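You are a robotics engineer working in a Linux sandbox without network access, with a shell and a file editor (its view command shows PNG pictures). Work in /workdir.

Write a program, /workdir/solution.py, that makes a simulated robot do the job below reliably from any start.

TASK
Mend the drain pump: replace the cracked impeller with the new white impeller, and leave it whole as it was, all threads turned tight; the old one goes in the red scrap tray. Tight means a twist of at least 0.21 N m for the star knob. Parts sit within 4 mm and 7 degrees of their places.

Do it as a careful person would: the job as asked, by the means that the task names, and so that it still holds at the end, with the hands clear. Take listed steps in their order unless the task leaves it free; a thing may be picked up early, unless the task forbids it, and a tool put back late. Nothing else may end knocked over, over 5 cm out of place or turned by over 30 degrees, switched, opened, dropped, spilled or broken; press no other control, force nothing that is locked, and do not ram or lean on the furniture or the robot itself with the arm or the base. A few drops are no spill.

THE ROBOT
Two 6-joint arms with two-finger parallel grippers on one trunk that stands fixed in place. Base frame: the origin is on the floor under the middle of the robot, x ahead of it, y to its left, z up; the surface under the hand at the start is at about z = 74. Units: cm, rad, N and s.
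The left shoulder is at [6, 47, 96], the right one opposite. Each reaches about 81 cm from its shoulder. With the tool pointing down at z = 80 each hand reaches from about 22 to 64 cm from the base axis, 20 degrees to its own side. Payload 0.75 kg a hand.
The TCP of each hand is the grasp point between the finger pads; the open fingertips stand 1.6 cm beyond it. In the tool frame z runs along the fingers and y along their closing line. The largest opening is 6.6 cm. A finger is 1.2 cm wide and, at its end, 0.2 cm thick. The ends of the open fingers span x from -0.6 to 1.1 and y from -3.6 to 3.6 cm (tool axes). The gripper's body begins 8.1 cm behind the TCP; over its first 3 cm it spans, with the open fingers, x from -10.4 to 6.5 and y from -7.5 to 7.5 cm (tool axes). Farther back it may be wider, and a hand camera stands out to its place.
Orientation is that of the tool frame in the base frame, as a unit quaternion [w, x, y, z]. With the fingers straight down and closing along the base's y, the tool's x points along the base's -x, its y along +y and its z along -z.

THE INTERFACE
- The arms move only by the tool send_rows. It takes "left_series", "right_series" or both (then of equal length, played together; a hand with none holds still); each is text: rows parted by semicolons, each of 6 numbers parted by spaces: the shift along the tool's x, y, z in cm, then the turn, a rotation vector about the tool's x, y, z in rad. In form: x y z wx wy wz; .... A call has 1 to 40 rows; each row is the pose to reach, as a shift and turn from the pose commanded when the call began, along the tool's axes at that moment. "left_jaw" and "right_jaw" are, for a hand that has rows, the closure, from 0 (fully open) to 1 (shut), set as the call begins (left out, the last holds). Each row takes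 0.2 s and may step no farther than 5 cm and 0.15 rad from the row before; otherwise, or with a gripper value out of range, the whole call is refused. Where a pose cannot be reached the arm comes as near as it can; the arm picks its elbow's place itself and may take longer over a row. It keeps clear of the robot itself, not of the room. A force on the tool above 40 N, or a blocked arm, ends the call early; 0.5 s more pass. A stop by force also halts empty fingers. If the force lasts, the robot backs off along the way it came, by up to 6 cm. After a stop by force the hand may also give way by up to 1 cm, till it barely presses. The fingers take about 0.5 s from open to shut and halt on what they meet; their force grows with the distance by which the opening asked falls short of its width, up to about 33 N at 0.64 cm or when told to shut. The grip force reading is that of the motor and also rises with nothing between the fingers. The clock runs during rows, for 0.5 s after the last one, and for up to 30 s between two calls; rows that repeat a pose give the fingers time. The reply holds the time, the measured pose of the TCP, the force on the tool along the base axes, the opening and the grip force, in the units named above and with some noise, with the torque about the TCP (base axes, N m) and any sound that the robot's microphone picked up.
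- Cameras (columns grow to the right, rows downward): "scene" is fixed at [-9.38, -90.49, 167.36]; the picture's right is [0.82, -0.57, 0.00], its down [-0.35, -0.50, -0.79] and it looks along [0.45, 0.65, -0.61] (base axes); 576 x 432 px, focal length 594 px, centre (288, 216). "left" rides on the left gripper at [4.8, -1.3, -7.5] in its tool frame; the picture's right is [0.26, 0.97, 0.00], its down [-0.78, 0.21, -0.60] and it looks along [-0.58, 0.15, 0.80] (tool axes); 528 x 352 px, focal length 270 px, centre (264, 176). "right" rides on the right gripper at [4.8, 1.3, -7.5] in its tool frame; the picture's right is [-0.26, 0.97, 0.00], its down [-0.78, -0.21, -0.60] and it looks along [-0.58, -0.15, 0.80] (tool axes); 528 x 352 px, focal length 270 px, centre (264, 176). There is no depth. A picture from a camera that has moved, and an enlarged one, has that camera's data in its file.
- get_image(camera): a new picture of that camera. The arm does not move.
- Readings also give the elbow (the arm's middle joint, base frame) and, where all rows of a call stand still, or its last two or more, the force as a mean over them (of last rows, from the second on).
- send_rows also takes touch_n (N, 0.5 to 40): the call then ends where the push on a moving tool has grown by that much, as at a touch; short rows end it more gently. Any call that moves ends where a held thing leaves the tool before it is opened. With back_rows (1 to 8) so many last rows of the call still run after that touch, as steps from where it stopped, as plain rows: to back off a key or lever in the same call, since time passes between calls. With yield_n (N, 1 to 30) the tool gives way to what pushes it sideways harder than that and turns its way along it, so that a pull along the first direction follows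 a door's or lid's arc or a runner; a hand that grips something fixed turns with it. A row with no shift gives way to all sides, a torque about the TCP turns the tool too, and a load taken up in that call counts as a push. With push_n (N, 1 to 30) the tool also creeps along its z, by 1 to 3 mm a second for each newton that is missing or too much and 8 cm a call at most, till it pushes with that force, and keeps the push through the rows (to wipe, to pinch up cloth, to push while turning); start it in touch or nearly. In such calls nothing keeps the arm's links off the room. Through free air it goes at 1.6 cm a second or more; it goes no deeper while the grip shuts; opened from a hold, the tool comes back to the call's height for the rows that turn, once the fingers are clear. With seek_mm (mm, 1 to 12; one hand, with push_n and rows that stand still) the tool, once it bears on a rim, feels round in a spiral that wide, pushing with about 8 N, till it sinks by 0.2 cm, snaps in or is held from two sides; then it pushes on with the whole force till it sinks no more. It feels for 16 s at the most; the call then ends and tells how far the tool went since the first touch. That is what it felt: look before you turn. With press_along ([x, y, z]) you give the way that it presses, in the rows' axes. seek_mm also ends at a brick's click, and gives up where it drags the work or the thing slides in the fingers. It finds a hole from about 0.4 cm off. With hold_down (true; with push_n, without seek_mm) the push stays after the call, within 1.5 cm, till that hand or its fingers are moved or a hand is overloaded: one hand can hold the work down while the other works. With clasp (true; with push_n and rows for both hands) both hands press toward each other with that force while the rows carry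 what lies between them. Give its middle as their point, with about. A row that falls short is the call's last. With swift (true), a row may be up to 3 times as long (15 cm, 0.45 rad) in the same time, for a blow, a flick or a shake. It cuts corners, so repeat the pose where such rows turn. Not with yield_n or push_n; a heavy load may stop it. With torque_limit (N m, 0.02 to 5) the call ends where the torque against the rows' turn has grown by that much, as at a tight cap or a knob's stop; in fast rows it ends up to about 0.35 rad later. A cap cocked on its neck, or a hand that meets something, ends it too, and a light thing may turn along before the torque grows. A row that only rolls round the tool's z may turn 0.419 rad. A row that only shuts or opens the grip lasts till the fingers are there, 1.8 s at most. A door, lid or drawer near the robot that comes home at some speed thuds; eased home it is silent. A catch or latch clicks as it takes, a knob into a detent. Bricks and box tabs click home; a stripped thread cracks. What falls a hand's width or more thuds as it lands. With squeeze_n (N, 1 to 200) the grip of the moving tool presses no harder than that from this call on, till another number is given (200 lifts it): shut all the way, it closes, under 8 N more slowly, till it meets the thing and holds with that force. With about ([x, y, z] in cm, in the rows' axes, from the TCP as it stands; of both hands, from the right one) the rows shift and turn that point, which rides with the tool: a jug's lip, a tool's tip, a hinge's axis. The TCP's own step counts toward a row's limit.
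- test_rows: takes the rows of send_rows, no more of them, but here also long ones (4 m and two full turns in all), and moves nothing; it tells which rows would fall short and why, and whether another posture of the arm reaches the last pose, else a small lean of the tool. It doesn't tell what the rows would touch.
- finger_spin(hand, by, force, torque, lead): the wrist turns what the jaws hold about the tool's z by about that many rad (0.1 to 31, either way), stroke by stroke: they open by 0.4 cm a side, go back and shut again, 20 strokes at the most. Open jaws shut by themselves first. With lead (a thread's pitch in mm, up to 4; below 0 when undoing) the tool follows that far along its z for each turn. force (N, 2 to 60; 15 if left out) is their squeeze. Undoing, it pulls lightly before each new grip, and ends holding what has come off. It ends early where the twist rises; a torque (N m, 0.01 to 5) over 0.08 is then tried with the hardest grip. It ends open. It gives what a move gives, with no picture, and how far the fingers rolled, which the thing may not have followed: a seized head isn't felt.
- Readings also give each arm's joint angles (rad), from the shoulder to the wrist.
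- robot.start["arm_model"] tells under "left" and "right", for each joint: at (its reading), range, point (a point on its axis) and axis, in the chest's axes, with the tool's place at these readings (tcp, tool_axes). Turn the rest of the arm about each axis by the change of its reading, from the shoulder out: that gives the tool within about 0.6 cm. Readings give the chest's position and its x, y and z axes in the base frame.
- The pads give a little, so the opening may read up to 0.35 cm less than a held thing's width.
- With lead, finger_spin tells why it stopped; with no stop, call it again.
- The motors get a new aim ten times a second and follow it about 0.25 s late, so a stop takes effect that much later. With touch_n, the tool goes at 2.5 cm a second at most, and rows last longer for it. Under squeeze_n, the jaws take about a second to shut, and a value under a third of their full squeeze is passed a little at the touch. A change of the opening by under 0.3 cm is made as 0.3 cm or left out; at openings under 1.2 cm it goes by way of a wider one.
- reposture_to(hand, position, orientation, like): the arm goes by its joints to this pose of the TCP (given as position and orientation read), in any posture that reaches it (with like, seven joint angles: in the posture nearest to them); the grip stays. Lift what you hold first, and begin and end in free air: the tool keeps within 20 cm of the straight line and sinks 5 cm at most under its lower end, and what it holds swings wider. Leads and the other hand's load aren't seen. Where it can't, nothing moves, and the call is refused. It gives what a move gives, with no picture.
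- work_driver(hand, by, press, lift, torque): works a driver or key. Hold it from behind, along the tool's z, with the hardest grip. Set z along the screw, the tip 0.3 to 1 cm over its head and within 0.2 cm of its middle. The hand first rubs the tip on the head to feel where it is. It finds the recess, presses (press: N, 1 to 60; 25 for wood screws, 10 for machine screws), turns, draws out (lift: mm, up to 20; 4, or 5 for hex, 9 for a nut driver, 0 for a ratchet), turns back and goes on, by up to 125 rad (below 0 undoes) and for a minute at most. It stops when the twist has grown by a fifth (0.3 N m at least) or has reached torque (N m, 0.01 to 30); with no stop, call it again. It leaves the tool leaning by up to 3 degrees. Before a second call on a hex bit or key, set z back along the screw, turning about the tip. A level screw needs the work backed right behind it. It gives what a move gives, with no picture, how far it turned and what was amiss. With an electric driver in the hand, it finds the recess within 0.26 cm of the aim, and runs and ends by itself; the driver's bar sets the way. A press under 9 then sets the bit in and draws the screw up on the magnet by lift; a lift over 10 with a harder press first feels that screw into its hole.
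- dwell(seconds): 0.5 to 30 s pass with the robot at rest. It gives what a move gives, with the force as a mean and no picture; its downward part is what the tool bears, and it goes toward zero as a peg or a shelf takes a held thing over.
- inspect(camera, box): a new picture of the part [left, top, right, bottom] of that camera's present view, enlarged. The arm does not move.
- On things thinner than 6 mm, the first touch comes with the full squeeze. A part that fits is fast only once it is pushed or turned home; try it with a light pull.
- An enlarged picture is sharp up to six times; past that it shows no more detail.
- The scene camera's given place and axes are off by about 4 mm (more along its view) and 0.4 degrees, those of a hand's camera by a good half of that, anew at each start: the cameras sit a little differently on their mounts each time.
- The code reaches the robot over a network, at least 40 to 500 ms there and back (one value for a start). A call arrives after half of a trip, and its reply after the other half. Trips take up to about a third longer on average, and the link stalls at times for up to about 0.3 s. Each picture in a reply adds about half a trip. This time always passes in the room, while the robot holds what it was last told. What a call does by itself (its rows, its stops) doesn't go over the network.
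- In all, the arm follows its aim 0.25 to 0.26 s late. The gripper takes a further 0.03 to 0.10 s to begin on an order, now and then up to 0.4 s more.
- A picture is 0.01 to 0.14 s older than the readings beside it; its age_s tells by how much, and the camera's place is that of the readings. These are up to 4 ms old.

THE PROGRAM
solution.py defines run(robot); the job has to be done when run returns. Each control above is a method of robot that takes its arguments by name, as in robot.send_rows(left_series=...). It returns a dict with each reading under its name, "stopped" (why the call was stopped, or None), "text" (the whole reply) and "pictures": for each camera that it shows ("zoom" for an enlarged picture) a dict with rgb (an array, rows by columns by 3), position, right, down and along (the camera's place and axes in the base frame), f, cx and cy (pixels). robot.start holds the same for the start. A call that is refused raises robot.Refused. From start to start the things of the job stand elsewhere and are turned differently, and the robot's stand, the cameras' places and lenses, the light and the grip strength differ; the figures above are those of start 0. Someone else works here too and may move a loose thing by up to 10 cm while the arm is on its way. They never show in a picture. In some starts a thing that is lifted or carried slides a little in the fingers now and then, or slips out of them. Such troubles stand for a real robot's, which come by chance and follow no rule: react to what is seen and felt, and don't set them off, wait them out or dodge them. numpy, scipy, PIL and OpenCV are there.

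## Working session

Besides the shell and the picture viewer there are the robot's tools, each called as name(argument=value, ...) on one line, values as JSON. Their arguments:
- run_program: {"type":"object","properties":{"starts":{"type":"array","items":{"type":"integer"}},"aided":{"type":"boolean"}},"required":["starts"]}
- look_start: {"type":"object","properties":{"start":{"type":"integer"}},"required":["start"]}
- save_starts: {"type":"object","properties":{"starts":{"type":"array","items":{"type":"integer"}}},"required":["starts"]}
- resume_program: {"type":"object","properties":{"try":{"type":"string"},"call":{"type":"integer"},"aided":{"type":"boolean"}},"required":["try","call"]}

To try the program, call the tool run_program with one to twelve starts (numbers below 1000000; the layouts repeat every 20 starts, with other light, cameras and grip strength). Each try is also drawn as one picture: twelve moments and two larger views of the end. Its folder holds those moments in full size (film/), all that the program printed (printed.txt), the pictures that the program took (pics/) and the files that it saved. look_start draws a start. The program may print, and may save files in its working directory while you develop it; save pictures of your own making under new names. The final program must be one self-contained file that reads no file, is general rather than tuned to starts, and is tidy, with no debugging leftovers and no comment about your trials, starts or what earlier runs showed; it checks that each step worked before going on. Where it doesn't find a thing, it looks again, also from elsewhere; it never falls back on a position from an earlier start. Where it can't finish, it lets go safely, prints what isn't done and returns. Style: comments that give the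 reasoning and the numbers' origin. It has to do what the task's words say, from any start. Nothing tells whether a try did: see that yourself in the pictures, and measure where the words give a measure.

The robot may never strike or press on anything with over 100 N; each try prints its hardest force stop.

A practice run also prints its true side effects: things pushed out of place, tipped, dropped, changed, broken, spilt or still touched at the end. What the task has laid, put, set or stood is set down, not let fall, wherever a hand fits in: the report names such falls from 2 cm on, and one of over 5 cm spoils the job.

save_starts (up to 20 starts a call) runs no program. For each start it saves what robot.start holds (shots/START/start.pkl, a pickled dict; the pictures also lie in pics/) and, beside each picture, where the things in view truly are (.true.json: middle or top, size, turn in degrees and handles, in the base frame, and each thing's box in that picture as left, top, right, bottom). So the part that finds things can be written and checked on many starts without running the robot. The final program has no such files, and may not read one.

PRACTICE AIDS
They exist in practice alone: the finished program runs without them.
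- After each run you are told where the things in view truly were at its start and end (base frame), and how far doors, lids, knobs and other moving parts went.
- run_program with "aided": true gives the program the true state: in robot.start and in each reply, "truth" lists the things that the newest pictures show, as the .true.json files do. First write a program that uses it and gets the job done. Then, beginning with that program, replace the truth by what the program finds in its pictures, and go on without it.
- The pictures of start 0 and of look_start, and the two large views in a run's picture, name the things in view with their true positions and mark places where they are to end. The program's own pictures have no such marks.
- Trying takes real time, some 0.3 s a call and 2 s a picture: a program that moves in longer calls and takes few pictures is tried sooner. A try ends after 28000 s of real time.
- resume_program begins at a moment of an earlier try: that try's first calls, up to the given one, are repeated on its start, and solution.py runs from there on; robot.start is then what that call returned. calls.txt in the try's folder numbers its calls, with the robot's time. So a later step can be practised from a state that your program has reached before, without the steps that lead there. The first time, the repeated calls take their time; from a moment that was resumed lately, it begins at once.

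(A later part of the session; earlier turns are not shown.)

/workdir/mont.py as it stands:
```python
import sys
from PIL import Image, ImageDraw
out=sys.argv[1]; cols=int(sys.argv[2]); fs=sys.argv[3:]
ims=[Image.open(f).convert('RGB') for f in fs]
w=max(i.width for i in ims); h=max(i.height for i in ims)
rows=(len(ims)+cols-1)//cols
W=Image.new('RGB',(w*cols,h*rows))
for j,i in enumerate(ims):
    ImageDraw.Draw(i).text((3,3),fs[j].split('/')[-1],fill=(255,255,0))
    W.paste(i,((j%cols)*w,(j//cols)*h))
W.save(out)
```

```bash
cd /workdir && cut -c1-230 runs/025_start6/log.txt | awk '/l shut/{p=1} p' | head -150
```

```text
   #307 l shut t 715.2 [ 33.95 -14.47  81.85] gap 3.7 F [-2.5  5.   3.6] M [0.08, 0.16, -0.18] q6 -1.169
   #308 hold cracked impeller 0.76/328 [-1.26  0.01 -1.85] y90.3 t44.6
   #309 l push [0. 0. 6.] goal [ 33.95 -14.47  81.85] t 719.2 [ 33.93 -14.49  81.87] gap 3.7 F [-2.7  3.9 -4.4] M [0.16, 0.0, -0.01] q6 -1.175
   #310 l push [0. 0. 9.] goal [ 33.95 -14.47  81.85] t 722.0 [ 33.96 -14.45  81.84] gap 3.7 F [-1.2  2.8 -6.6] M [-0.03, 0.06, -0.14] q6 -1.168
   #311 l push [ 0.  0. 12.] goal [ 33.95 -14.47  81.85] t 724.7 [ 33.98 -14.45  81.87] gap 3.7 F [ -2.2   5.1 -10.7] M [-0.06, 0.06, -0.08] q6 -1.162
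   #312 l push [ 0.  0. 15.] goal [ 33.95 -14.47  81.85] t 727.2 [ 33.93 -14.46  81.87] gap 3.7 F [ -3.2   5.3 -15.3] M [0.12, 0.0, 0.02] q6 -1.166
   #313 l push [ 0.  0. 18.] goal [ 33.95 -14.47  81.85] t 729.7 [ 33.92 -14.47  81.89] gap 3.7 F [ -1.2   4.4 -15.7] M [0.34, 0.12, -0.12] q6 -1.168
   #314 l push [ 0.  0. 21.] goal [ 33.95 -14.47  81.85] t 732.3 [ 33.92 -14.47  81.89] gap 3.7 F [ -5.3   9.1 -15.5] M [0.09, 0.0, -0.06] q6 -1.166
   !!#315 send_rows {} heard: pop
   #315 l push [ 0.  0. 24.] goal [ 33.95 -14.47  81.85] t 734.8 [ 34.14 -14.84  82.75] gap 3.7 F [ -5.   12.3 -10.4] M [0.2, 0.08, 0.05] q6 -1.155
   #321 r obs pump True 0.73/139 [ 33.75 -14.95  74.  ] y-1.0 t0.0
      truth motor [34.9, -15.2, 77.5] y-91.0 t0 | guard [34.7, -30.8, 75.4] y-91.0 t0 | housing [27.4, -43.0, 77.3] y-91.0 t0 | impeller [46.1, -36.7, 75.7] y-78.0 t26 | knob [26.2, -2.4, 76.5] y24.0 t0 | knob [26.3, -28.0, 76.5] 
CKPT 7 321
=== STEP 7 scrapping it cpu 2
   #324 hold cracked impeller 0.76/338 [-1.33  0.01 -1.79] y91.6 t46.6
   #325 l push [-0. -0. -1.] goal [52.37 15.76 76.96] t 759.5 [52.25 15.77 76.95] gap 3.7 F [-2.2  0.2  1.4] M [0.04, -0.04, 0.01] q6 -1.815
   #330 l obs cracked impeller True 0.89/185 [52.3  15.89 74.39] y-1.1 t0.1
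      truth motor [34.9, -15.2, 77.5] y-91.0 t0 | guard [34.7, -30.8, 75.4] y-91.0 t0 | impeller [46.1, -36.7, 75.7] y-78.0 t26 | knob [26.2, -2.4, 76.5] y24.0 t0 | knob [26.3, -28.0, 76.5] y24.0 t0 | impeller [53.0, 16.0, 75.4] y
CKPT 8 331
=== STEP 8 fitting the white impeller cpu 2
   #333 spot white impeller [ 50. -38.  74.] [(0.8, 147), (0.78, 148), (0.75, 156), (0.45, 153), (0.65, 133), (0.78, 147), (0.7, 141), (0.43, 151)] [ 45.23 -36.63  75.1 ] y-166.5 t24.8
   #335 spot white impeller [ 45.23 -36.63  74.  ] [(0.82, 215), (0.82, 218), (0.81, 212), (0.8, 207), (0.83, 213), (0.57, 214), (0.59, 212), (0.27, 244)] [ 45.25 -36.64  74.88] y-166.4 t25.0
   #335 r obs white impeller True 0.82/216 [ 45.25 -36.64  74.88] y-166.4 t25.0
   #339 r obs white impeller True 0.80/248 [ 45.27 -36.64  74.89] y-166.4 t25.0
   #342 settled [-0.84  0.57 -0.18] mm
   #343 r obs white impeller True 0.75/311 [ 45.32 -36.63  74.89] y-166.3 t25.0
   #346 settled [ 0.16 -0.1   0.29] mm
   #347 r shut t 817.8 [ 44.53 -36.66  76.81] gap 3.7 F [-1.1 -0.1  0.2] M [-0.03, -0.05, 0.04] q6 1.173
   #348 hold white impeller 0.80/323 [ 0.31 -0.   -2.16] y-179.3 t0.2
   #351 hold white impeller 0.81/321 [ 0.33 -0.01 -2.19] y-179.1 t1.1
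   #351 r obs pump True 0.79/449 [ 33.75 -14.95  74.  ] y-0.9 t0.0
      over seat [-0.08  0.1   4.33] y-90.2 t1.0
   #353 settled [-0.57  0.45  0.48] mm
   #354 hold white impeller 0.79/322 [ 0.32 -0.01 -2.16] y-179.1 t0.9
   #354 r obs pump True 0.79/471 [ 33.75 -14.95  74.  ] y-0.9 t0.0
      over seat [-0.11  0.11  3.45] y-89.9 t0.0
   #358 settled [0.45 0.19 0.24] mm
   #359 hold white impeller 0.78/323 [ 0.32 -0.01 -2.15] y-179.2 t0.9
   #359 r obs pump True 0.80/533 [ 33.75 -14.95  74.  ] y-0.9 t0.0
      over seat [0.03 0.01 1.82] y-90.0 t0.3
   #360 r push [-0. -0. -3.] goal [ 33.71 -15.24  81.76] t 845.0 [ 33.69 -15.27  81.94] gap 3.7 F [-1.6 -0.7  6.1] M [0.04, 0.07, -0.03] q6 -0.642
   #361 hold white impeller 0.76/320 [ 0.31 -0.   -2.12] y-179.0 t1.0
   #361 r obs pump True 0.75/603 [ 33.75 -14.96  74.  ] y-0.9 t0.0
      over seat [ 0.01 -0.02  0.26] y-89.9 t0.3
   #362 r push [ -0.  -0. -10.] goal [ 33.73 -15.26  81.98] t 848.2 [ 33.74 -15.24  81.98] gap 3.7 F [1.  0.6 8.6] M [0.03, 0.1, 0.01] q6 -0.642
   #363 r push [ -0.  -0. -20.] goal [ 33.73 -15.26  81.98] t 851.3 [ 33.69 -15.28  81.96] gap 3.7 F [ 1.3  1.1 18. ] M [0.04, -0.03, 0.04] q6 -0.642
   !!#364 send_rows {} heard: snap
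   #364 r push [ -0.  -0. -30.] goal [ 33.73 -15.26  81.98] t 854.2 [ 33.71 -15.24  81.79] gap 3.7 F [ 2.8  2.9 24.9] M [0.03, 0.11, 0.02] q6 -0.641
   #368 r obs pump True 0.81/884 [ 33.74 -14.96  74.  ] y-0.9 t0.0
      mounted white impeller True 0.82/281 [-0.01 -0.07  0.26] y-89.9 t0.3
      truth motor [34.9, -15.2, 77.5] y-91.0 t0 | guard [34.7, -30.8, 75.4] y-91.0 t0 | impeller [34.9, -15.2, 80.6] y-1.0 t0 | knob [26.3, -28.0, 76.5] y24.0 t0 | impeller [53.0, 16.0, 75.4] y-90.0 t0
CKPT 9 368
=== STEP 9 fitting the lint guard cpu 9
   #372 r obs lint guard True 0.93/473 [ 33.58 -30.74  74.03] y-0.8 t0.2
   #374 settled [-0.25  0.07  0.22] mm
   #375 r obs lint guard True 0.91/603 [ 33.57 -30.74  74.03] y-0.8 t0.3
   #378 settled [-0.2  -0.65 -0.28] mm
   #379 r shut t 887.5 [ 33.58 -30.66  76.63] gap 5.05 F [-0.9 -2.2  0.8] M [0.02, 0.0, 0.06] q6 0.571
   #380 hold lint guard 0.93/669 [-0.1  -0.03 -2.62] y0.0 t0.5
   #383 hold lint guard 0.92/671 [-0.11 -0.03 -2.6 ] y0.1 t0.5
   #383 r obs pump True 0.76/447 [ 33.75 -14.98  74.  ] y-0.9 t0.0
      over seat [-0.42  0.18  4.38] y0.3 t0.3
   #385 settled [-0.29  0.32 -0.24] mm
   #386 hold lint guard 0.93/675 [-0.11 -0.03 -2.6 ] y0.0 t0.5
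   #386 r obs pump True 0.73/494 [ 33.75 -14.98  74.  ] y-0.9 t0.0
      over seat [0.   0.03 2.46] y-0.1 t0.2
   #388 settled [-0.02  0.12  0.19] mm
   #389 hold lint guard 0.96/668 [-0.11 -0.03 -2.61] y0.1 t0.5
   #389 r obs pump True 0.78/513 [ 33.75 -14.98  74.  ] y-0.9 t0.0
      over seat [-0.    0.03  0.89] y-0.1 t0.2
   #390 r push [-0. -0. -3.] goal [ 33.85 -14.97  81.9 ] t 908.3 [ 33.75 -15.11  81.87] gap 5.05 F [-1.3 -1.2  2.1] M [0.1, -0.05, 0.07] q6 0.897
   #391 hold lint guard 0.92/673 [-0.13 -0.02 -2.58] y0.1 t0.7
   #391 r obs pump True 0.76/509 [ 33.76 -14.98  74.  ] y-0.9 t0.0
      over seat [-0.13 -0.11  0.02] y0.0 t0.3
   #395 r obs pump True 0.87/1051 [ 33.75 -14.97  74.  ] y-0.9 t0.0
      mounted lint guard True 0.94/554 [-0.08 -0.06  0.04] y-0.0 t0.3
      truth motor [34.9, -15.2, 77.5] y-91.0 t0 | guard [34.8, -15.3, 80.7] y-91.0 t0 | impeller [34.9, -15.2, 80.6] y-1.0 t0 | knob [26.3, -28.0, 76.5] y24.0 t0 | impeller [53.0, 16.0, 75.4] y-90.0 t0
CKPT 10 395
=== STEP 10 fitting the housing cpu 10
   #399 r obs housing True 0.75/526 [ 27.61 -42.93  74.12] y-0.5 t0.2
   #402 settled [-1.91 -0.19 -0.56] mm
   #403 r obs housing True 0.80/605 [ 27.6  -42.92  74.1 ] y-0.5 t0.2
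   #406 settled [1.29 0.67 0.37] mm
   #407 r shut t 941.4 [ 27.74 -42.87  80.04] gap 2.71 F [ 0.6 -0.1  1.1] M [-0.16, 0.09, -0.04] q6 0.213
   #408 hold housing 0.85/576 [-0.16 -0.01 -5.97] y-0.2 t0.6
   #411 hold housing 0.85/578 [-0.14 -0.   -5.97] y-0.2 t0.4
   #411 r obs pump True 0.79/161 [ 33.75 -15.01  74.  ] y-1.0 t0.0
      over seat [-0.25  0.2   3.97] y0.5 t0.3
   #413 settled [-0.9  -0.26 -0.01] mm
   #414 hold housing 0.84/577 [-0.14 -0.   -5.97] y-0.2 t0.4
   #414 r obs pump True 0.84/157 [ 33.75 -15.01  74.  ] y-1.0 t0.0
      over seat [-0.06 -0.06  3.7 ] y-0.1 t0.2
   #415 settled [ 0.2   0.17 -0.54] mm
   #416 hold housing 0.85/576 [-0.14 -0.01 -5.97] y-0.2 t0.5
   #416 r obs pump True 0.83/183 [ 33.75 -15.01  74.  ] y-1.0 t0.0
      over seat [0.01 0.03 2.04] y-0.0 t0.2
   #417 r push [-0. -0. -3.] goal [ 33.84 -15.    85.27] t 962.4 [ 33.75 -15.09  85.34] gap 2.71 F [-2.2 -1.  -0.4] M [0.11, -0.05, 0.04] q6 0.901
   #418 hold housing 0.84/575 [-0.13 -0.01 -5.97] y-0.2 t0.3
   #418 r obs pump True 0.84/248 [ 33.75 -15.01  74.  ] y-1.0 t0.0
      over seat [-0.08 -0.09  0.07] y0.0 t0.1
   #422 r obs pump True 0.80/775 [ 33.75 -15.01  74.  ] y-1.0 t0.0
      mounted housing True 0.78/576 [-0.04 -0.05  0.1 ] y0.1 t0.0
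      truth motor [34.9, -15.2, 77.5] y-91.0 t0 | guard [34.8, -15.3, 80.7] y-91.0 t0 | housing [33.4, -15.2, 82.6] y-91.0 t0 | impeller [34.9, -15.2, 80.6] y-1.0 t0 | knob [26.3, -28.0, 76.5] y24.0 t0 | impeller [53.0, 16.0, 75.4
CKPT 11 422
=== STEP 11 screwing on the first knob cpu 12
   #425 r obs first knob True 0.77/109 [ 25.21 -28.03  73.98] y-88.5 t0.2
   #428 settled [0.89 0.04 0.16] mm
   #429 r obs first knob True 0.75/147 [ 25.22 -28.03  73.97] y-88.4 t0.2
   #430 settled [-0.03  0.26  0.04] mm
   #431 r shut t 989.6 [ 25.29 -27.99  79.14] gap 3.1 F [-1.4  0.1 -0.2] M [0.0, -0.03, -0.03] q6 -0.271
   #432 hold first knob 0.79/148 [-0.06 -0.   -5.22] y-150.0 t0.6
   #435 hold first knob 0.84/145 [-0.04 -0.02 -5.27] y-150.5 t0.7
   #435 r obs pump True 0.83/420 [ 33.74 -15.01  74.  ] y-1.0 t0.0
      over seat [-0.16 -0.01  4.38] y-60.3 t0.3
   #437 settled [ 0.58 -0.11  0.69] mm
   #438 hold first knob 0.81/147 [-0.04 -0.01 -5.28] y-150.4 t0.7
   #438 r obs pump True 0.85/426 [ 33.74 -15.01  74.  ] y-1.0 t0.0
      over seat [0.04 0.01 3.1 ] y-59.9 t0.0
   #440 settled [ 0.59  0.19 -0.05] mm
   #441 hold first knob 0.82/146 [-0.04 -0.   -5.28] y-150.3 t0.8
   #441 r obs pump True 0.86/459 [ 33.74 -15.01  74.  ] y-1.0 t0.0
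      over seat [0.08 0.05 1.49] y-59.7 t0.1
   #444 settled [ 0.05  0.25 -0.37] mm
   #445 hold first knob 0.83/147 [-0.04 -0.01 -5.28] y-150.4 t0.7
   #445 r obs pump True 0.86/460 [ 33.74 -15.    74.  ] y-1.0 t0.0
      over seat [-0.04 -0.01  1.4 ] y-60.2 t0.0
   #446 r push [-0. -0. -3.] goal [ 33.62 -20.73  85.88] t 1015.8 [ 33.58 -20.75  85.8 ] gap 3.1 F [1.  1.7 1.2] M [-0.03, -0.04, -0.02] q6 -0.785
   #447 hold first knob 0.83/146 [-0.07 -0.02 -5.28] y-150.5 t1.3
   #447 r obs pump True 0.85/476 [ 33.74 -15.01  74.  ] y-1.0 t0.0
      over seat [-0.02  0.01  0.59] y-59.9 t0.6
   #448 r roll 2.09 False t 1018.1 [ 33.68 -20.77  85.82] gap 3.1 F [ 0.7 -1.3 -1.4] M [-0.02, -0.08, 0.07] q6 1.293
   #451 r obs pump True 0.76/624 [ 33.72 -15.02  74.  ] y-1.4 t0.0
      mounted first knob True 0.77/180 [-0.03 -0.01  0.61] y-58.8 t0.3
   #452 settled [-0.82  0.58  0.2 ] mm
   #453 r shut t 1029.1 [ 33.51 -20.72  85.73] gap 3.14 F [-0.9 -0.8  0. ] M [0.1, -0.07, 0.01] q6 -1.826
   #454 r push [-0. -0. -3.] goal [ 33.51 -20.72  85.73] t 1031.0 [ 33.51 -20.72  85.73] gap 3.14 F [1.2 0.5 1.7] M [0.04, -0.03, 0.0] q6 -1.826
   #455 r roll 4.19 False t 1035.4 [ 33.54 -20.75  85.73] gap 3.14 F [ 1.7 -0.3  1.9] M [-0.09, 0.02, 0.1] q6 2.347
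   #458 r obs pump True 0.77/631 [ 33.7  -15.04  74.  ] y-1.4 t0.0
      mounted first knob True 0.78/179 [-0.04 -0.    0.55] y-58.1 t0.4
   #459 settled [-0.23 -0.81 -0.18] mm
   #460 r shut t 1047.0 [ 33.53 -20.72  85.68] gap 3.14 F [-0.4 -0.9  0.4] M [-0.04, 0.01, -0.02] q6 -1.838
   #461 r push [-0. -0. -3.] goal [ 33.53 -20.72  85.68] t 1048.9 [ 33.53 -20.72  85.68] gap 3.14 F [-0.3 -0.1 -0.2] M [0.04, -0.04, 0.01] q6 -1.838
   #462 r roll 4.19 False t 1055.2 [ 33.58 -20.74  85.6 ] gap 3.14 F [ 0.7 -0.5  0.1] M [0.02, 0.0, 0.09] q6 2.344
   #465 r obs pump True 0.77/635 [ 33.69 -15.05  74.  ] y-1.5 t0.0
      mounted first knob True 0.78/181 [-0.04 -0.01  0.48] y-57.6 t0.3
   #466 settled [ 0.62 -0.08  0.53] mm
   #467 r shut t 1066.6 [ 33.51 -20.78  85.63] gap 3.14 F [-0.3 -0.6  0.1] M [0.14, -0.06, -0.01] q6 -1.847
   #468 r push [-0. -0. -3.] goal [ 33.51 -20.78  85.63] t 1068.5 [ 33.51 -20.78  85.63] gap 3.14 F [-0.6 -0.6  0.5] M [0.1, -0.04, 0.0] q6 -1.847
   #469 r roll 4.19 False t 1074.8 [ 33.47 -20.78  85.5 ] gap 3.14 F [0.9 0.3 0.6] M [-0.09, -0.06, 0.11] q6 2.327
   #472 r obs pump True 0.76/635 [ 33.69 -15.05  74.  ] y-1.5 t0.0
```

```bash
cd /workdir && cut -c1-200 runs/025_start6/log.txt | awk '/#472 r obs/{p=1} p' | grep -v 'settled\|push \[' | head -60; ls runs/025_start6/d* | tr '\n' ' ' | sed 's/runs.025_start6.//g' | cut -c1-900; python3 mont.py m0.png 3 runs/025_start6/d0{359,361,368,389,416,445}*.jpg
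```

```text
   #472 r obs pump True 0.76/635 [ 33.69 -15.05  74.  ] y-1.5 t0.0
      mounted first knob True 0.77/182 [-0.04 -0.    0.43] y-56.8 t0.3
   #474 r shut t 1086.4 [ 33.45 -20.74  85.6 ] gap 3.14 F [-0.7 -1.9 -0.1] M [0.12, -0.04, 0.03] q6 -1.854
   #476 r roll 4.19 False t 1091.8 [ 33.47 -20.75  85.53] gap 3.14 F [0.8 0.1 0.4] M [0.05, -0.11, 0.03] q6 2.323
   #479 r obs pump True 0.78/635 [ 33.69 -15.04  74.  ] y-1.7 t0.0
      mounted first knob True 0.78/177 [-0.04 -0.    0.34] y-56.1 t0.3
   #483 r shut t 1106.9 [ 33.48 -20.73  85.41] gap 3.14 F [-0.6 -0.1  0. ] M [-0.06, 0.02, -0.03] q6 -1.862
   #485 r roll 4.19 False t 1114.7 [ 33.5  -20.76  85.37] gap 3.14 F [-0.1 -0.5  2.2] M [-0.15, 0.01, 0.08] q6 2.309
   #488 r obs pump True 0.77/639 [ 33.67 -15.07  74.  ] y-1.9 t0.0
      mounted first knob True 0.78/181 [-0.04 -0.02  0.28] y-55.5 t0.3
   #493 r shut t 1131.7 [ 33.36 -20.72  85.39] gap 3.14 F [ 1.5  0.8 -0.1] M [-0.08, 0.04, 0.02] q6 -1.876
   #495 r roll 4.19 False t 1138.7 [ 33.47 -20.94  85.39] gap 3.14 F [-0.2 -1.2  1.2] M [0.01, -0.11, 0.07] q6 2.300
   #498 r obs pump True 0.76/640 [ 33.64 -15.09  74.  ] y-2.2 t0.0
      mounted first knob True 0.79/178 [-0.04 -0.01  0.22] y-54.6 t0.3
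   #500 r shut t 1149.7 [ 33.41 -20.75  85.37] gap 3.14 F [-0.6 -0.7 -0.5] M [0.11, -0.02, 0.01] q6 -1.885
   #502 r roll 4.19 False t 1157.1 [ 33.42 -20.74  85.33] gap 3.14 F [ 0.8 -0.4 -0.1] M [-0.09, -0.07, 0.1] q6 2.295
   #505 r obs pump True 0.76/648 [ 33.66 -15.07  74.  ] y-2.3 t0.0
      mounted first knob True 0.79/181 [-0.04 -0.01  0.13] y-53.9 t0.3
   #507 r shut t 1167.9 [ 33.49 -20.85  85.31] gap 3.14 F [-1.2 -0.7  0.3] M [0.08, 0.02, -0.03] q6 -1.890
   #509 r roll 4.19 False t 1174.5 [ 33.39 -20.72  85.23] gap 3.14 F [0.1 1.2 0.2] M [0.09, -0.02, 0.06] q6 2.290
   #512 r obs pump True 0.75/651 [ 33.62 -15.1   74.  ] y-2.0 t0.0
      mounted first knob True 0.79/181 [-0.04 -0.01  0.09] y-53.3 t0.3
   #514 r shut t 1185.6 [ 33.38 -20.79  85.28] gap 3.14 F [ 1.8  1.  -0.1] M [-0.16, 0.09, 0.01] q6 -1.909
   !!#516 send_rows {'torque_limit': 0.15} stopped in row 9 (right hand): the torque grew by the amount asked; the commanded pose is now the measured one
   #517 r roll 4.19 True t 1192.4 [ 33.35 -20.81  85.24] gap 3.14 F [-1.   0.   0.3] M [-0.11, 0.05, 0.01] q6 0.499
      truth motor [34.8, -15.3, 77.5] y-92.0 t0 | guard [34.7, -15.4, 80.7] y-92.0 t0 | housing [33.4, -15.3, 82.6] y-92.0 t0 | impeller [34.8, -15.3, 80.6] y-2.0 t0 | knob [26.2, -2.4, 76.5] y24.0 t0
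CKPT 12 517
d0276_pump.jpg d0278_pump.jpg d0280_pump.jpg d0282_pump.jpg d0283_crackedimpeller.jpg d0289_pump.jpg d0293_pump.jpg d0302_crackedimpeller.jpg d0305_crackedimpeller.jpg d0321_pump.jpg d0330_crackedimpeller.jpg d0333_spotwhiteimpeller.jpg d0335_spotwhiteimpeller.jpg d0339_whiteimpeller.jpg d0343_whiteimpeller.jpg d0351_pump.jpg d0354_pump.jpg d0359_pump.jpg d0361_pump.jpg d0368_whiteimpeller.jpg d0372_lintguard.jpg d0375_lintguard.jpg d0383_pump.jpg d0386_pump.jpg d0389_pump.jpg d0391_pump.jpg d0395_lintguard.jpg d0399_housing.jpg d0403_housing.jpg d0411_pump.jpg d0414_pump.jpg d0416_pump.jpg d0418_pump.jpg d0422_housing.jpg d0425_firstknob.jpg d0429_firstknob.jpg d0435_pump.jpg d0438_pump.jpg d0441_pump.jpg d0445_pump.jpg d0447_pump.jpg d0451_firstknob.jpg d0458_firstknob.jpg d0465_firstknob.jpg d0472_firstknob.jpg d0479_firstknob.jpg d0488_firstknob.jpg d0498_firstknob.jpg d0505_firstkno
```

View /workdir/m0.png

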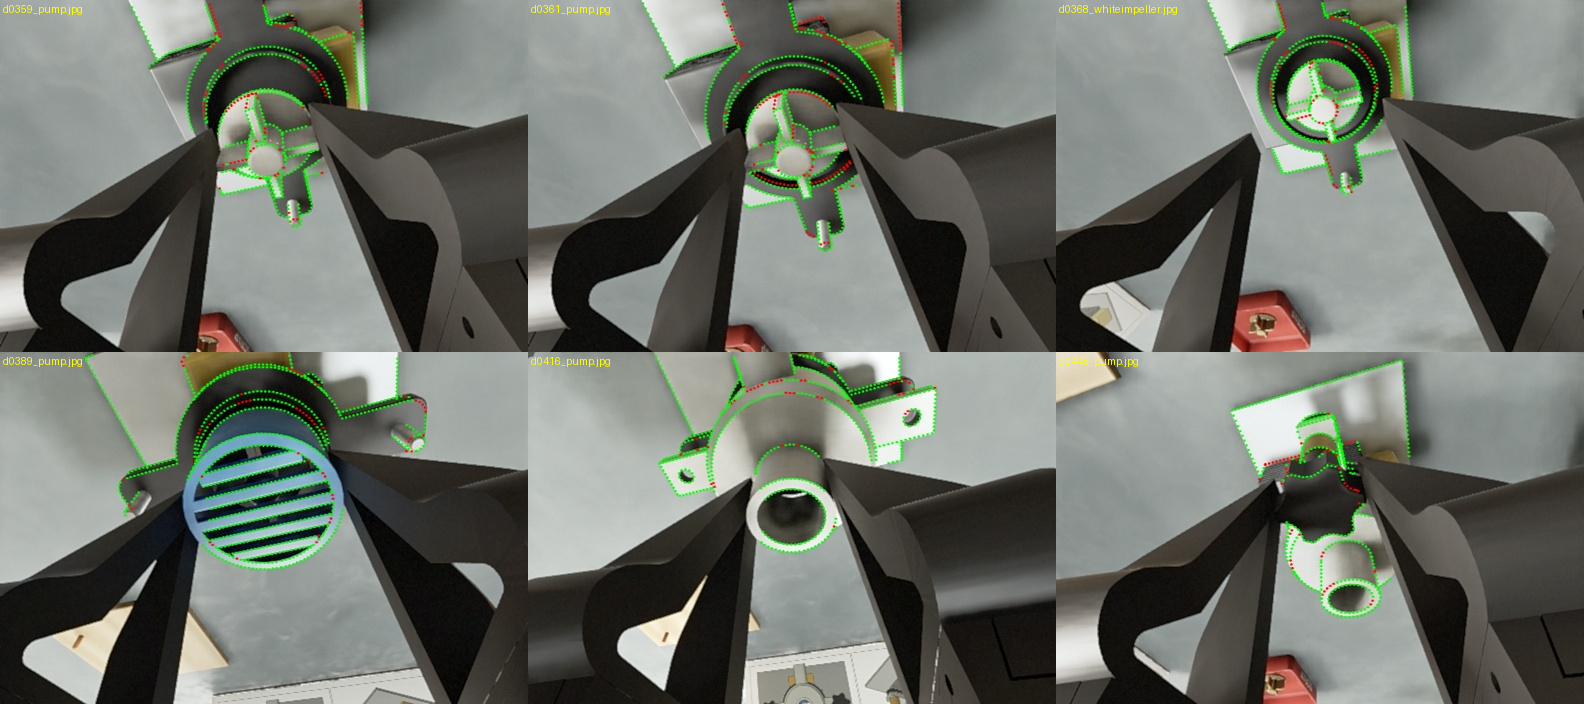

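```bash
cd /workdir && ls && wc -l src/*.py && cat src/a_geom.py src/b_view.py
```

```text
G.pkl
G2.pkl
G3.pkl
__pycache__
base0.py
base5.py
dev.py
devtail.py
devtail_old.py
exp1.py
exp10.py
exp2.py
exp3.py
exp4.py
exp5.py
exp6.py
exp7.py
exp8.py
exp9.py
fits.pkl
g1.py
g2.py
g3.py
g4.py
g5.py
g6.py
g7.py
k1.py
k2.py
m0.png
m1.png
mk.sh
mont.py
old_d_hand.py
pics
q1.py
runs
s1.py
sh.py
shots
solution.py
src
start0
top.py
vt.py
  176 src/a_geom.py
  186 src/b_view.py
  109 src/c_parts.py
  305 src/d_hand.py
  484 src/e_job.py
 1260 total
from functools import partial

import cv2
import numpy as np
from scipy.spatial.transform import Rotation

# ---------------------------------------------------------------------------
# Poses: 4 x 4 matrices, lengths in cm.
# ---------------------------------------------------------------------------

UP = np.array([0.0, 0.0, 1.0])


def turn(vector):
    return cv2.Rodrigues(np.asarray(vector, float))[0]


def turn_vector(matrix):
    return Rotation.from_matrix(matrix[:3, :3]).as_rotvec()


def pose(place=(0, 0, 0), axes=None):
    result = np.eye(4)
    result[:3, 3] = place
    if axes is not None:
        result[:3, :3] = axes
    return result


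def standing(place, yaw=0.0):
    return pose(place, turn([0, 0, yaw]))


def nudge(six):
    """The pose for a shift and a rotation vector."""
    return pose(six[:3], turn(six[3:]))


def as_six(matrix):
    return np.r_[matrix[:3, 3], turn_vector(matrix)]


def inverse(matrix):
    return pose(-matrix[:3, :3].T @ matrix[:3, 3], matrix[:3, :3].T)


def carry(matrix, points):
    return np.asarray(points, float) @ matrix[:3, :3].T + matrix[:3, 3]


def shifted(matrix, shift):
    return pose(matrix[:3, 3] + shift, matrix[:3, :3])


def norm(vectors):
    return np.linalg.norm(vectors, axis=-1)


def unit(vectors):
    return vectors / (norm(vectors)[..., None] + 1e-12)


def yaw_of(matrix):
    return np.arctan2(matrix[1, 0] - matrix[0, 1], matrix[0, 0] + matrix[1, 1])


def tilt_of(matrix):
    return np.arccos(np.clip(matrix[2, 2], -1, 1))


def variance(spreads):
    return np.diag(np.square(spreads, dtype=float))


def wrap(angle, period=2 * np.pi):
    return (angle + period / 2) % period - period / 2


# ---------------------------------------------------------------------------
# Shapes: convex solids that hide what is behind them, and edges to look for.
# ---------------------------------------------------------------------------

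def ring(radius, z, x=0.0, y=0.0, count=32):
    angles = np.arange(count) * 2 * np.pi / count
    return np.c_[x + radius * np.cos(angles), y + radius * np.sin(angles), np.full(count, z)]


def arc(radius, start, end, x=0.0, y=0.0, count=5):
    angles = np.linspace(start, end, count)
    return np.c_[x + radius * np.cos(angles), y + radius * np.sin(angles)]


def loop(corners):
    return np.stack([corners, np.roll(corners, -1, 0)], 1)


def line(*corners):
    corners = np.array(corners, float)
    return np.stack([corners[:-1], corners[1:]], 1)


class Solid:
    """The body between two like outlines. `show` names the edges that a picture
    shows: l(ow outline), h(igh outline), s(ides; of a round body its two flanks)."""

    def __init__(self, low, high, show="lhs", round_=False):
        self.low, self.high = np.asarray(low, float), np.asarray(high, float)
        self.show, self.round = show, round_
        middle = (self.low.mean(0) + self.high.mean(0)) / 2
        along = np.roll(self.low + self.high, -1, 0) - self.low - self.high
        cap = np.cross(along[0], along[len(along) // 4 or 1])
        normals = unit(np.vstack([np.cross(along, self.high - self.low), cap, cap]))
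        anchors = np.vstack([self.low, self.low[0], self.high[0]])
        normals *= np.sign(((anchors - middle) * normals).sum(1))[:, None]
        self.normals, self.offsets = normals, (normals * anchors).sum(1)
        self.middle, self.reach = middle, norm(np.vstack([self.low, self.high]) - middle).max()

    def edges(self, eye):
        found = [loop(outline) for key, outline in (("l", self.low), ("h", self.high))
                 if key in self.show]
        if "s" in self.show:
            sides = np.stack([self.low, self.high], 1)
            if self.round:
                facing = self.normals[:-2] @ eye > self.offsets[:-2]
                sides = sides[facing != np.roll(facing, 1)]
            found.append(sides)
        return np.concatenate(found) if found else np.zeros((0, 2, 3))

    def hides(self, eye, points):
        """Which points lie in or behind it; it is shaved by 0.15 mm to spare its own edges."""
        rays = points - eye
        share = np.clip(rays @ (self.middle - eye) / (rays * rays).sum(1), 0, 1)
        near = np.flatnonzero(norm(eye + share[:, None] * rays - self.middle) < self.reach)
        slope = rays[near] @ self.normals.T
        cut = (self.offsets - 0.015 - self.normals @ eye) / np.where(slope == 0, 1e-12, slope)
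        enter = np.where(slope < 0, cut, 0).max(1, initial=0)
        leave = np.where(slope >= 0, cut, 1).min(1, initial=1)
        hidden = np.zeros(len(points), bool)
        hidden[near] = enter < leave
        return hidden


def drum(radius, z0, z1, x=0.0, y=0.0, top_radius=None, show="lhs"):
    return Solid(ring(radius, z0, x, y), ring(top_radius or radius, z1, x, y), show, True)


def block(x0, x1, y0, y1, z0, z1, show="lhs"):
    corners = np.array([[x0, y0], [x1, y0], [x1, y1], [x0, y1]])
    return Solid(np.c_[corners, [z0] * 4], np.c_[corners, [z1] * 4], show)


def placed(solid, matrix):
    return Solid(carry(matrix, solid.low), carry(matrix, solid.high), solid.show, solid.round)


class Shape:
    """Solids, and further edges (bores, ribs) that belong to none of them."""

    def __init__(self, solids, marks=()):
        self.solids, self.marks = list(solids), list(marks)

    def edges(self, eye):
        return np.concatenate([solid.edges(eye) for solid in self.solids] + self.marks)

    def hides(self, eye, points):
        hidden = np.zeros(len(points), bool)
        for solid in self.solids:
            hidden |= solid.hides(eye, points)
        return hidden

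    def at(self, matrix):
        return Shape([placed(solid, matrix) for solid in self.solids],
                     [carry(matrix, mark) for mark in self.marks])

    def __add__(self, other):
        return Shape(self.solids + other.solids, self.marks + other.marks)


# ---------------------------------------------------------------------------
# Pictures: fitting a shape's edges to the edges in a picture.
# ---------------------------------------------------------------------------

def lookup(image, spots):
    """Values between pixels; a pixel's middle lies at +0.5."""
    flat = (spots.reshape(-1, 2) - 0.5).astype(np.float32)
    count = len(flat)
    grid = np.resize(flat, (-(-count // 512) or 1, 512, 2))
    values = cv2.remap(image, grid, None, cv2.INTER_LINEAR, borderMode=cv2.BORDER_CONSTANT)
    return values.reshape((-1,) + image.shape[2:])[:count].reshape(spots.shape[:-1] + image.shape[2:])


def square(steps):
    """A level grid of points."""
    x, y = np.meshgrid(steps, steps)
    return np.c_[x.ravel(), y.ravel(), np.zeros(x.size)]


class View:
    """One picture. Things are placed in its camera's frame (x right, y down, z ahead)."""

    def __init__(self, picture):
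        self.rgb = np.asarray(picture["rgb"], np.uint8)
        self.focal = float(picture["f"])
        self.centre = np.array([picture["cx"], picture["cy"]], float)
        self.size = np.array(self.rgb.shape[1::-1])
        axes = np.array([picture["right"], picture["down"], picture["along"]], float).T
        self.given = pose(picture["position"], Rotation.from_matrix(axes).as_matrix())
        self.blocked = np.zeros(self.rgb.shape[:2], np.float32)
        # The square root of the brightness lifts the edges between dark parts.
        self.tone = np.sqrt(self.rgb.astype(np.float32) + 12) * 22
        self.fields = {}

    def project(self, points):
        return self.centre + self.focal * points[..., :2] / np.maximum(points[..., 2:], 0.3)

    def rays(self, spots):
        flat = (np.asarray(spots, float) - self.centre) / self.focal
        return np.concatenate([flat, np.ones(flat.shape[:-1] + (1,))], -1)

    def usable(self, spots):
        inside = ((spots > 3) & (spots < self.size - 3)).all(-1)
        return inside & (lookup(self.blocked, spots) < 0.1)

    def colours(self, points):
        """The colours at those of these points that the picture shows."""
        spots = self.project(points)
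        return lookup(self.rgb, spots[self.usable(spots)]).astype(float).reshape(-1, 3)

    def edge_field(self, blur):
        """Per pixel, the cosine and sine of twice the edge's normal, times a strength that
        levels off at 1: a faint, true edge then counts nearly like a bright one."""
        if blur not in self.fields:
            soft = cv2.GaussianBlur(self.tone, (0, 0), 0.9)
            gx, gy = cv2.Sobel(soft, -1, 1, 0) / 8, cv2.Sobel(soft, -1, 0, 1) / 8
            power = (gx * gx + gy * gy).mean(2)
            field = np.dstack([(gx * gx - gy * gy).mean(2), 2 * (gx * gy).mean(2)])
            field = field / (power + 16)[..., None] * (self.blocked < 0.1)[..., None]
            self.fields[blur] = cv2.GaussianBlur(field, (0, 0), blur) * np.float32(max(1, blur / 1.5))
        return self.fields[blur]

    def outline(self, shape, where, others=(), spacing=3.0, clip=True):
        """Points on the shape's visible edges, in its own frame, with the edges' directions."""
        eye = inverse(where)[:3, 3]
        edges = shape.edges(eye)
        ends = carry(where, edges)
        lengths = norm(np.diff(self.project(ends), axis=1))[:, 0] * (ends[..., 2].min(1) > 1)
        bounds = np.r_[0, np.cumsum(np.minimum(lengths, 1500))]
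        stations = np.arange(spacing / 2, bounds[-1], spacing)
        index = np.searchsorted(bounds, stations) - 1
        share = (stations - bounds[index]) / np.diff(bounds)[index]
        runs = edges[index, 1] - edges[index, 0]
        points = edges[index, 0] + share[:, None] * runs
        if clip:
            keep = self.usable(self.project(carry(where, points)))
            points, runs = points[keep], runs[keep]
        keep = ~shape.hides(eye, points)
        for other, other_where in others:
            back = inverse(other_where)
            keep &= ~other.hides(back[:3, 3], carry(back @ where, points))
        return points[keep], unit(runs[keep])

    def spots_and_normals(self, where, points, runs):
        spots = self.project(carry(where, points))
        along = unit(self.project(carry(where, points + 0.02 * runs)) - spots)
        return spots, along[..., ::-1] * [1, -1]

    def agreement(self, spots, normals, blur):
        """Per spot, how well an edge of the picture runs that way (-1 to 1)."""
        field = lookup(self.edge_field(blur), spots)
        nx, ny = normals[..., 0], normals[..., 1]
        return field[..., 0] * (nx * nx - ny * ny) + field[..., 1] * 2 * nx * ny

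    def likeness(self, shape, where, others=()):
        """A quick score for one pose."""
        points, runs = self.outline(shape, where, others, spacing=6)
        return self.agreement(*self.spots_and_normals(where, points, runs), 2.0).sum() if len(points) else 0

    def search(self, shape, camera, middle, radius, postures, others=(), count=4):
        """The likeliest few poses of a shape that lies level with `middle`, within `radius`
        of it, in one of `postures` (poses about that point). `camera` is in the base frame."""
        world, found = inverse(camera), []
        tiles = int(np.ceil(radius / 4))     # within one tile the outline hardly changes
        half = radius / tiles
        for tile in square(np.arange(1 - tiles, tiles, 2) * half) + middle:
            seen = carry(world, tile)
            if seen[2] < 4 or (np.abs(self.project(seen) - self.centre) > self.size * 0.7).any():
                continue
            step = 2.0 * seen[2] / self.focal
            shifts = square(np.arange(-(half // step), half // step + 1) * step) @ world[:3, :3].T
            for posture in postures:
                where = world @ shifted(posture, tile)
                points, runs = self.outline(shape, where, others, spacing=4, clip=False)
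                if len(points) < 15:
                    continue
                every = len(points) // 100 + 1
                points, runs = points[::every], runs[::every]
                spots = self.project(carry(where, points) + shifts[:, None])
                scores = self.agreement(spots, self.spots_and_normals(where, points, runs)[1], 2.0).mean(1)
                found.append((scores.max(), shifted(where, shifts[scores.argmax()])))
        return [where for _, where in sorted(found, key=lambda entry: -entry[0])[:count]]

    def nearest_edges(self, spots, normals, width):
        """Per spot, the distance along its normal to the likeliest edge, and a weight."""
        steps = np.arange(-np.ceil(2 * width + 2), np.ceil(2 * width + 2) + 0.1, 0.5)
        across = spots[:, None] + steps[None, :, None] * normals[:, None]
        along = (normals[:, ::-1] * [1, -1])[:, None]
        profile = sum(lookup(self.tone, across + k * along) for k in (-1.5, -0.5, 0.5, 1.5)) / 4
        slope = np.zeros(profile.shape[:2])
        slope[:, 2:-2] = norm(profile[:, 4:] + profile[:, 3:-1] - profile[:, 1:-3] - profile[:, :-4]) / 5.2
        before, here, after = slope[:, 2:-4], slope[:, 3:-3], slope[:, 4:-2]
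        strength = here ** 2 / (here ** 2 + 25) * ((here > before) & (here >= after))
        strength *= self.usable(across[:, 3:-3])
        # A sharpened picture has faint echoes beside each true edge.
        strength *= np.minimum(1, 2 * here / (cv2.dilate(here, np.ones((1, 11))) + 1e-6)) ** 2
        best = np.argmax(strength * np.exp(-0.5 * (steps[3:-3] / width) ** 2), 1)
        pick = np.arange(len(spots)), best
        bend = np.minimum(before[pick] - 2 * here[pick] + after[pick], -1e-6)
        fine = np.clip(0.25 * (before[pick] - after[pick]) / bend, -0.25, 0.25)
        return steps[3:-3][best] + fine, strength[pick]

    def fit(self, shape, where, spread, others=(), widths=(4, 2.5, 1.5, 1, 1), prior=None):
        """Refines a shape's pose. `spread` is how far the pose may be off `prior` along and
        about the shape's own axes (six standard deviations, or their covariance)."""
        spread = np.asarray(spread, float)
        stiffness = np.diag(spread ** -2) if spread.ndim == 1 else np.linalg.inv(spread)
        prior = where if prior is None else prior
        for width in widths:
            points, runs = self.outline(shape, where, others)
            if len(points) < 8:
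                return Fit(where, np.zeros((6, 6)), 0.0, 0)
            spots, normals = self.spots_and_normals(where, points, runs)
            distance, strength = self.nearest_edges(spots, normals, width)
            goals = spots + distance[:, None] * normals
            for _ in range(4):
                seen = carry(where, points)
                miss = ((goals - self.project(seen)) * normals).sum(1)
                pull = np.c_[normals, -(normals * seen[:, :2]).sum(1) / seen[:, 2]]
                pull = (pull * self.focal / seen[:, 2:]) @ where[:3, :3]
                rows = np.c_[pull, np.cross(points, pull)]
                # Neighbouring points err alike, so each counts as good to 1.5 px only.
                weight = strength / (1 + (miss / (0.7 * width)) ** 2) ** 2 / 1.5 ** 2
                information = rows.T @ (rows * weight[:, None])
                off = as_six(inverse(prior) @ where)
                step = np.linalg.solve(information + stiffness, rows.T @ (weight * miss) - stiffness @ off)
                where = where @ nudge(step)
        hits = strength * (np.abs(miss) < 1.2)
        return Fit(where, information, hits.mean(), len(hits))


class Fit:
    """A pose in the camera's frame, how firmly the picture pins it, which share of the
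    outline was found, and how many points the outline had."""

    def __init__(self, where, information, share, count):
        self.where, self.information, self.share, self.count = where, information, share, count

    def merit(self):
        return self.share ** 2 * self.count

    def weight(self, spread):
        """The inverse of the sum of its own covariance and `spread`."""
        return np.linalg.solve(np.eye(6) + self.information @ spread, self.information)
```

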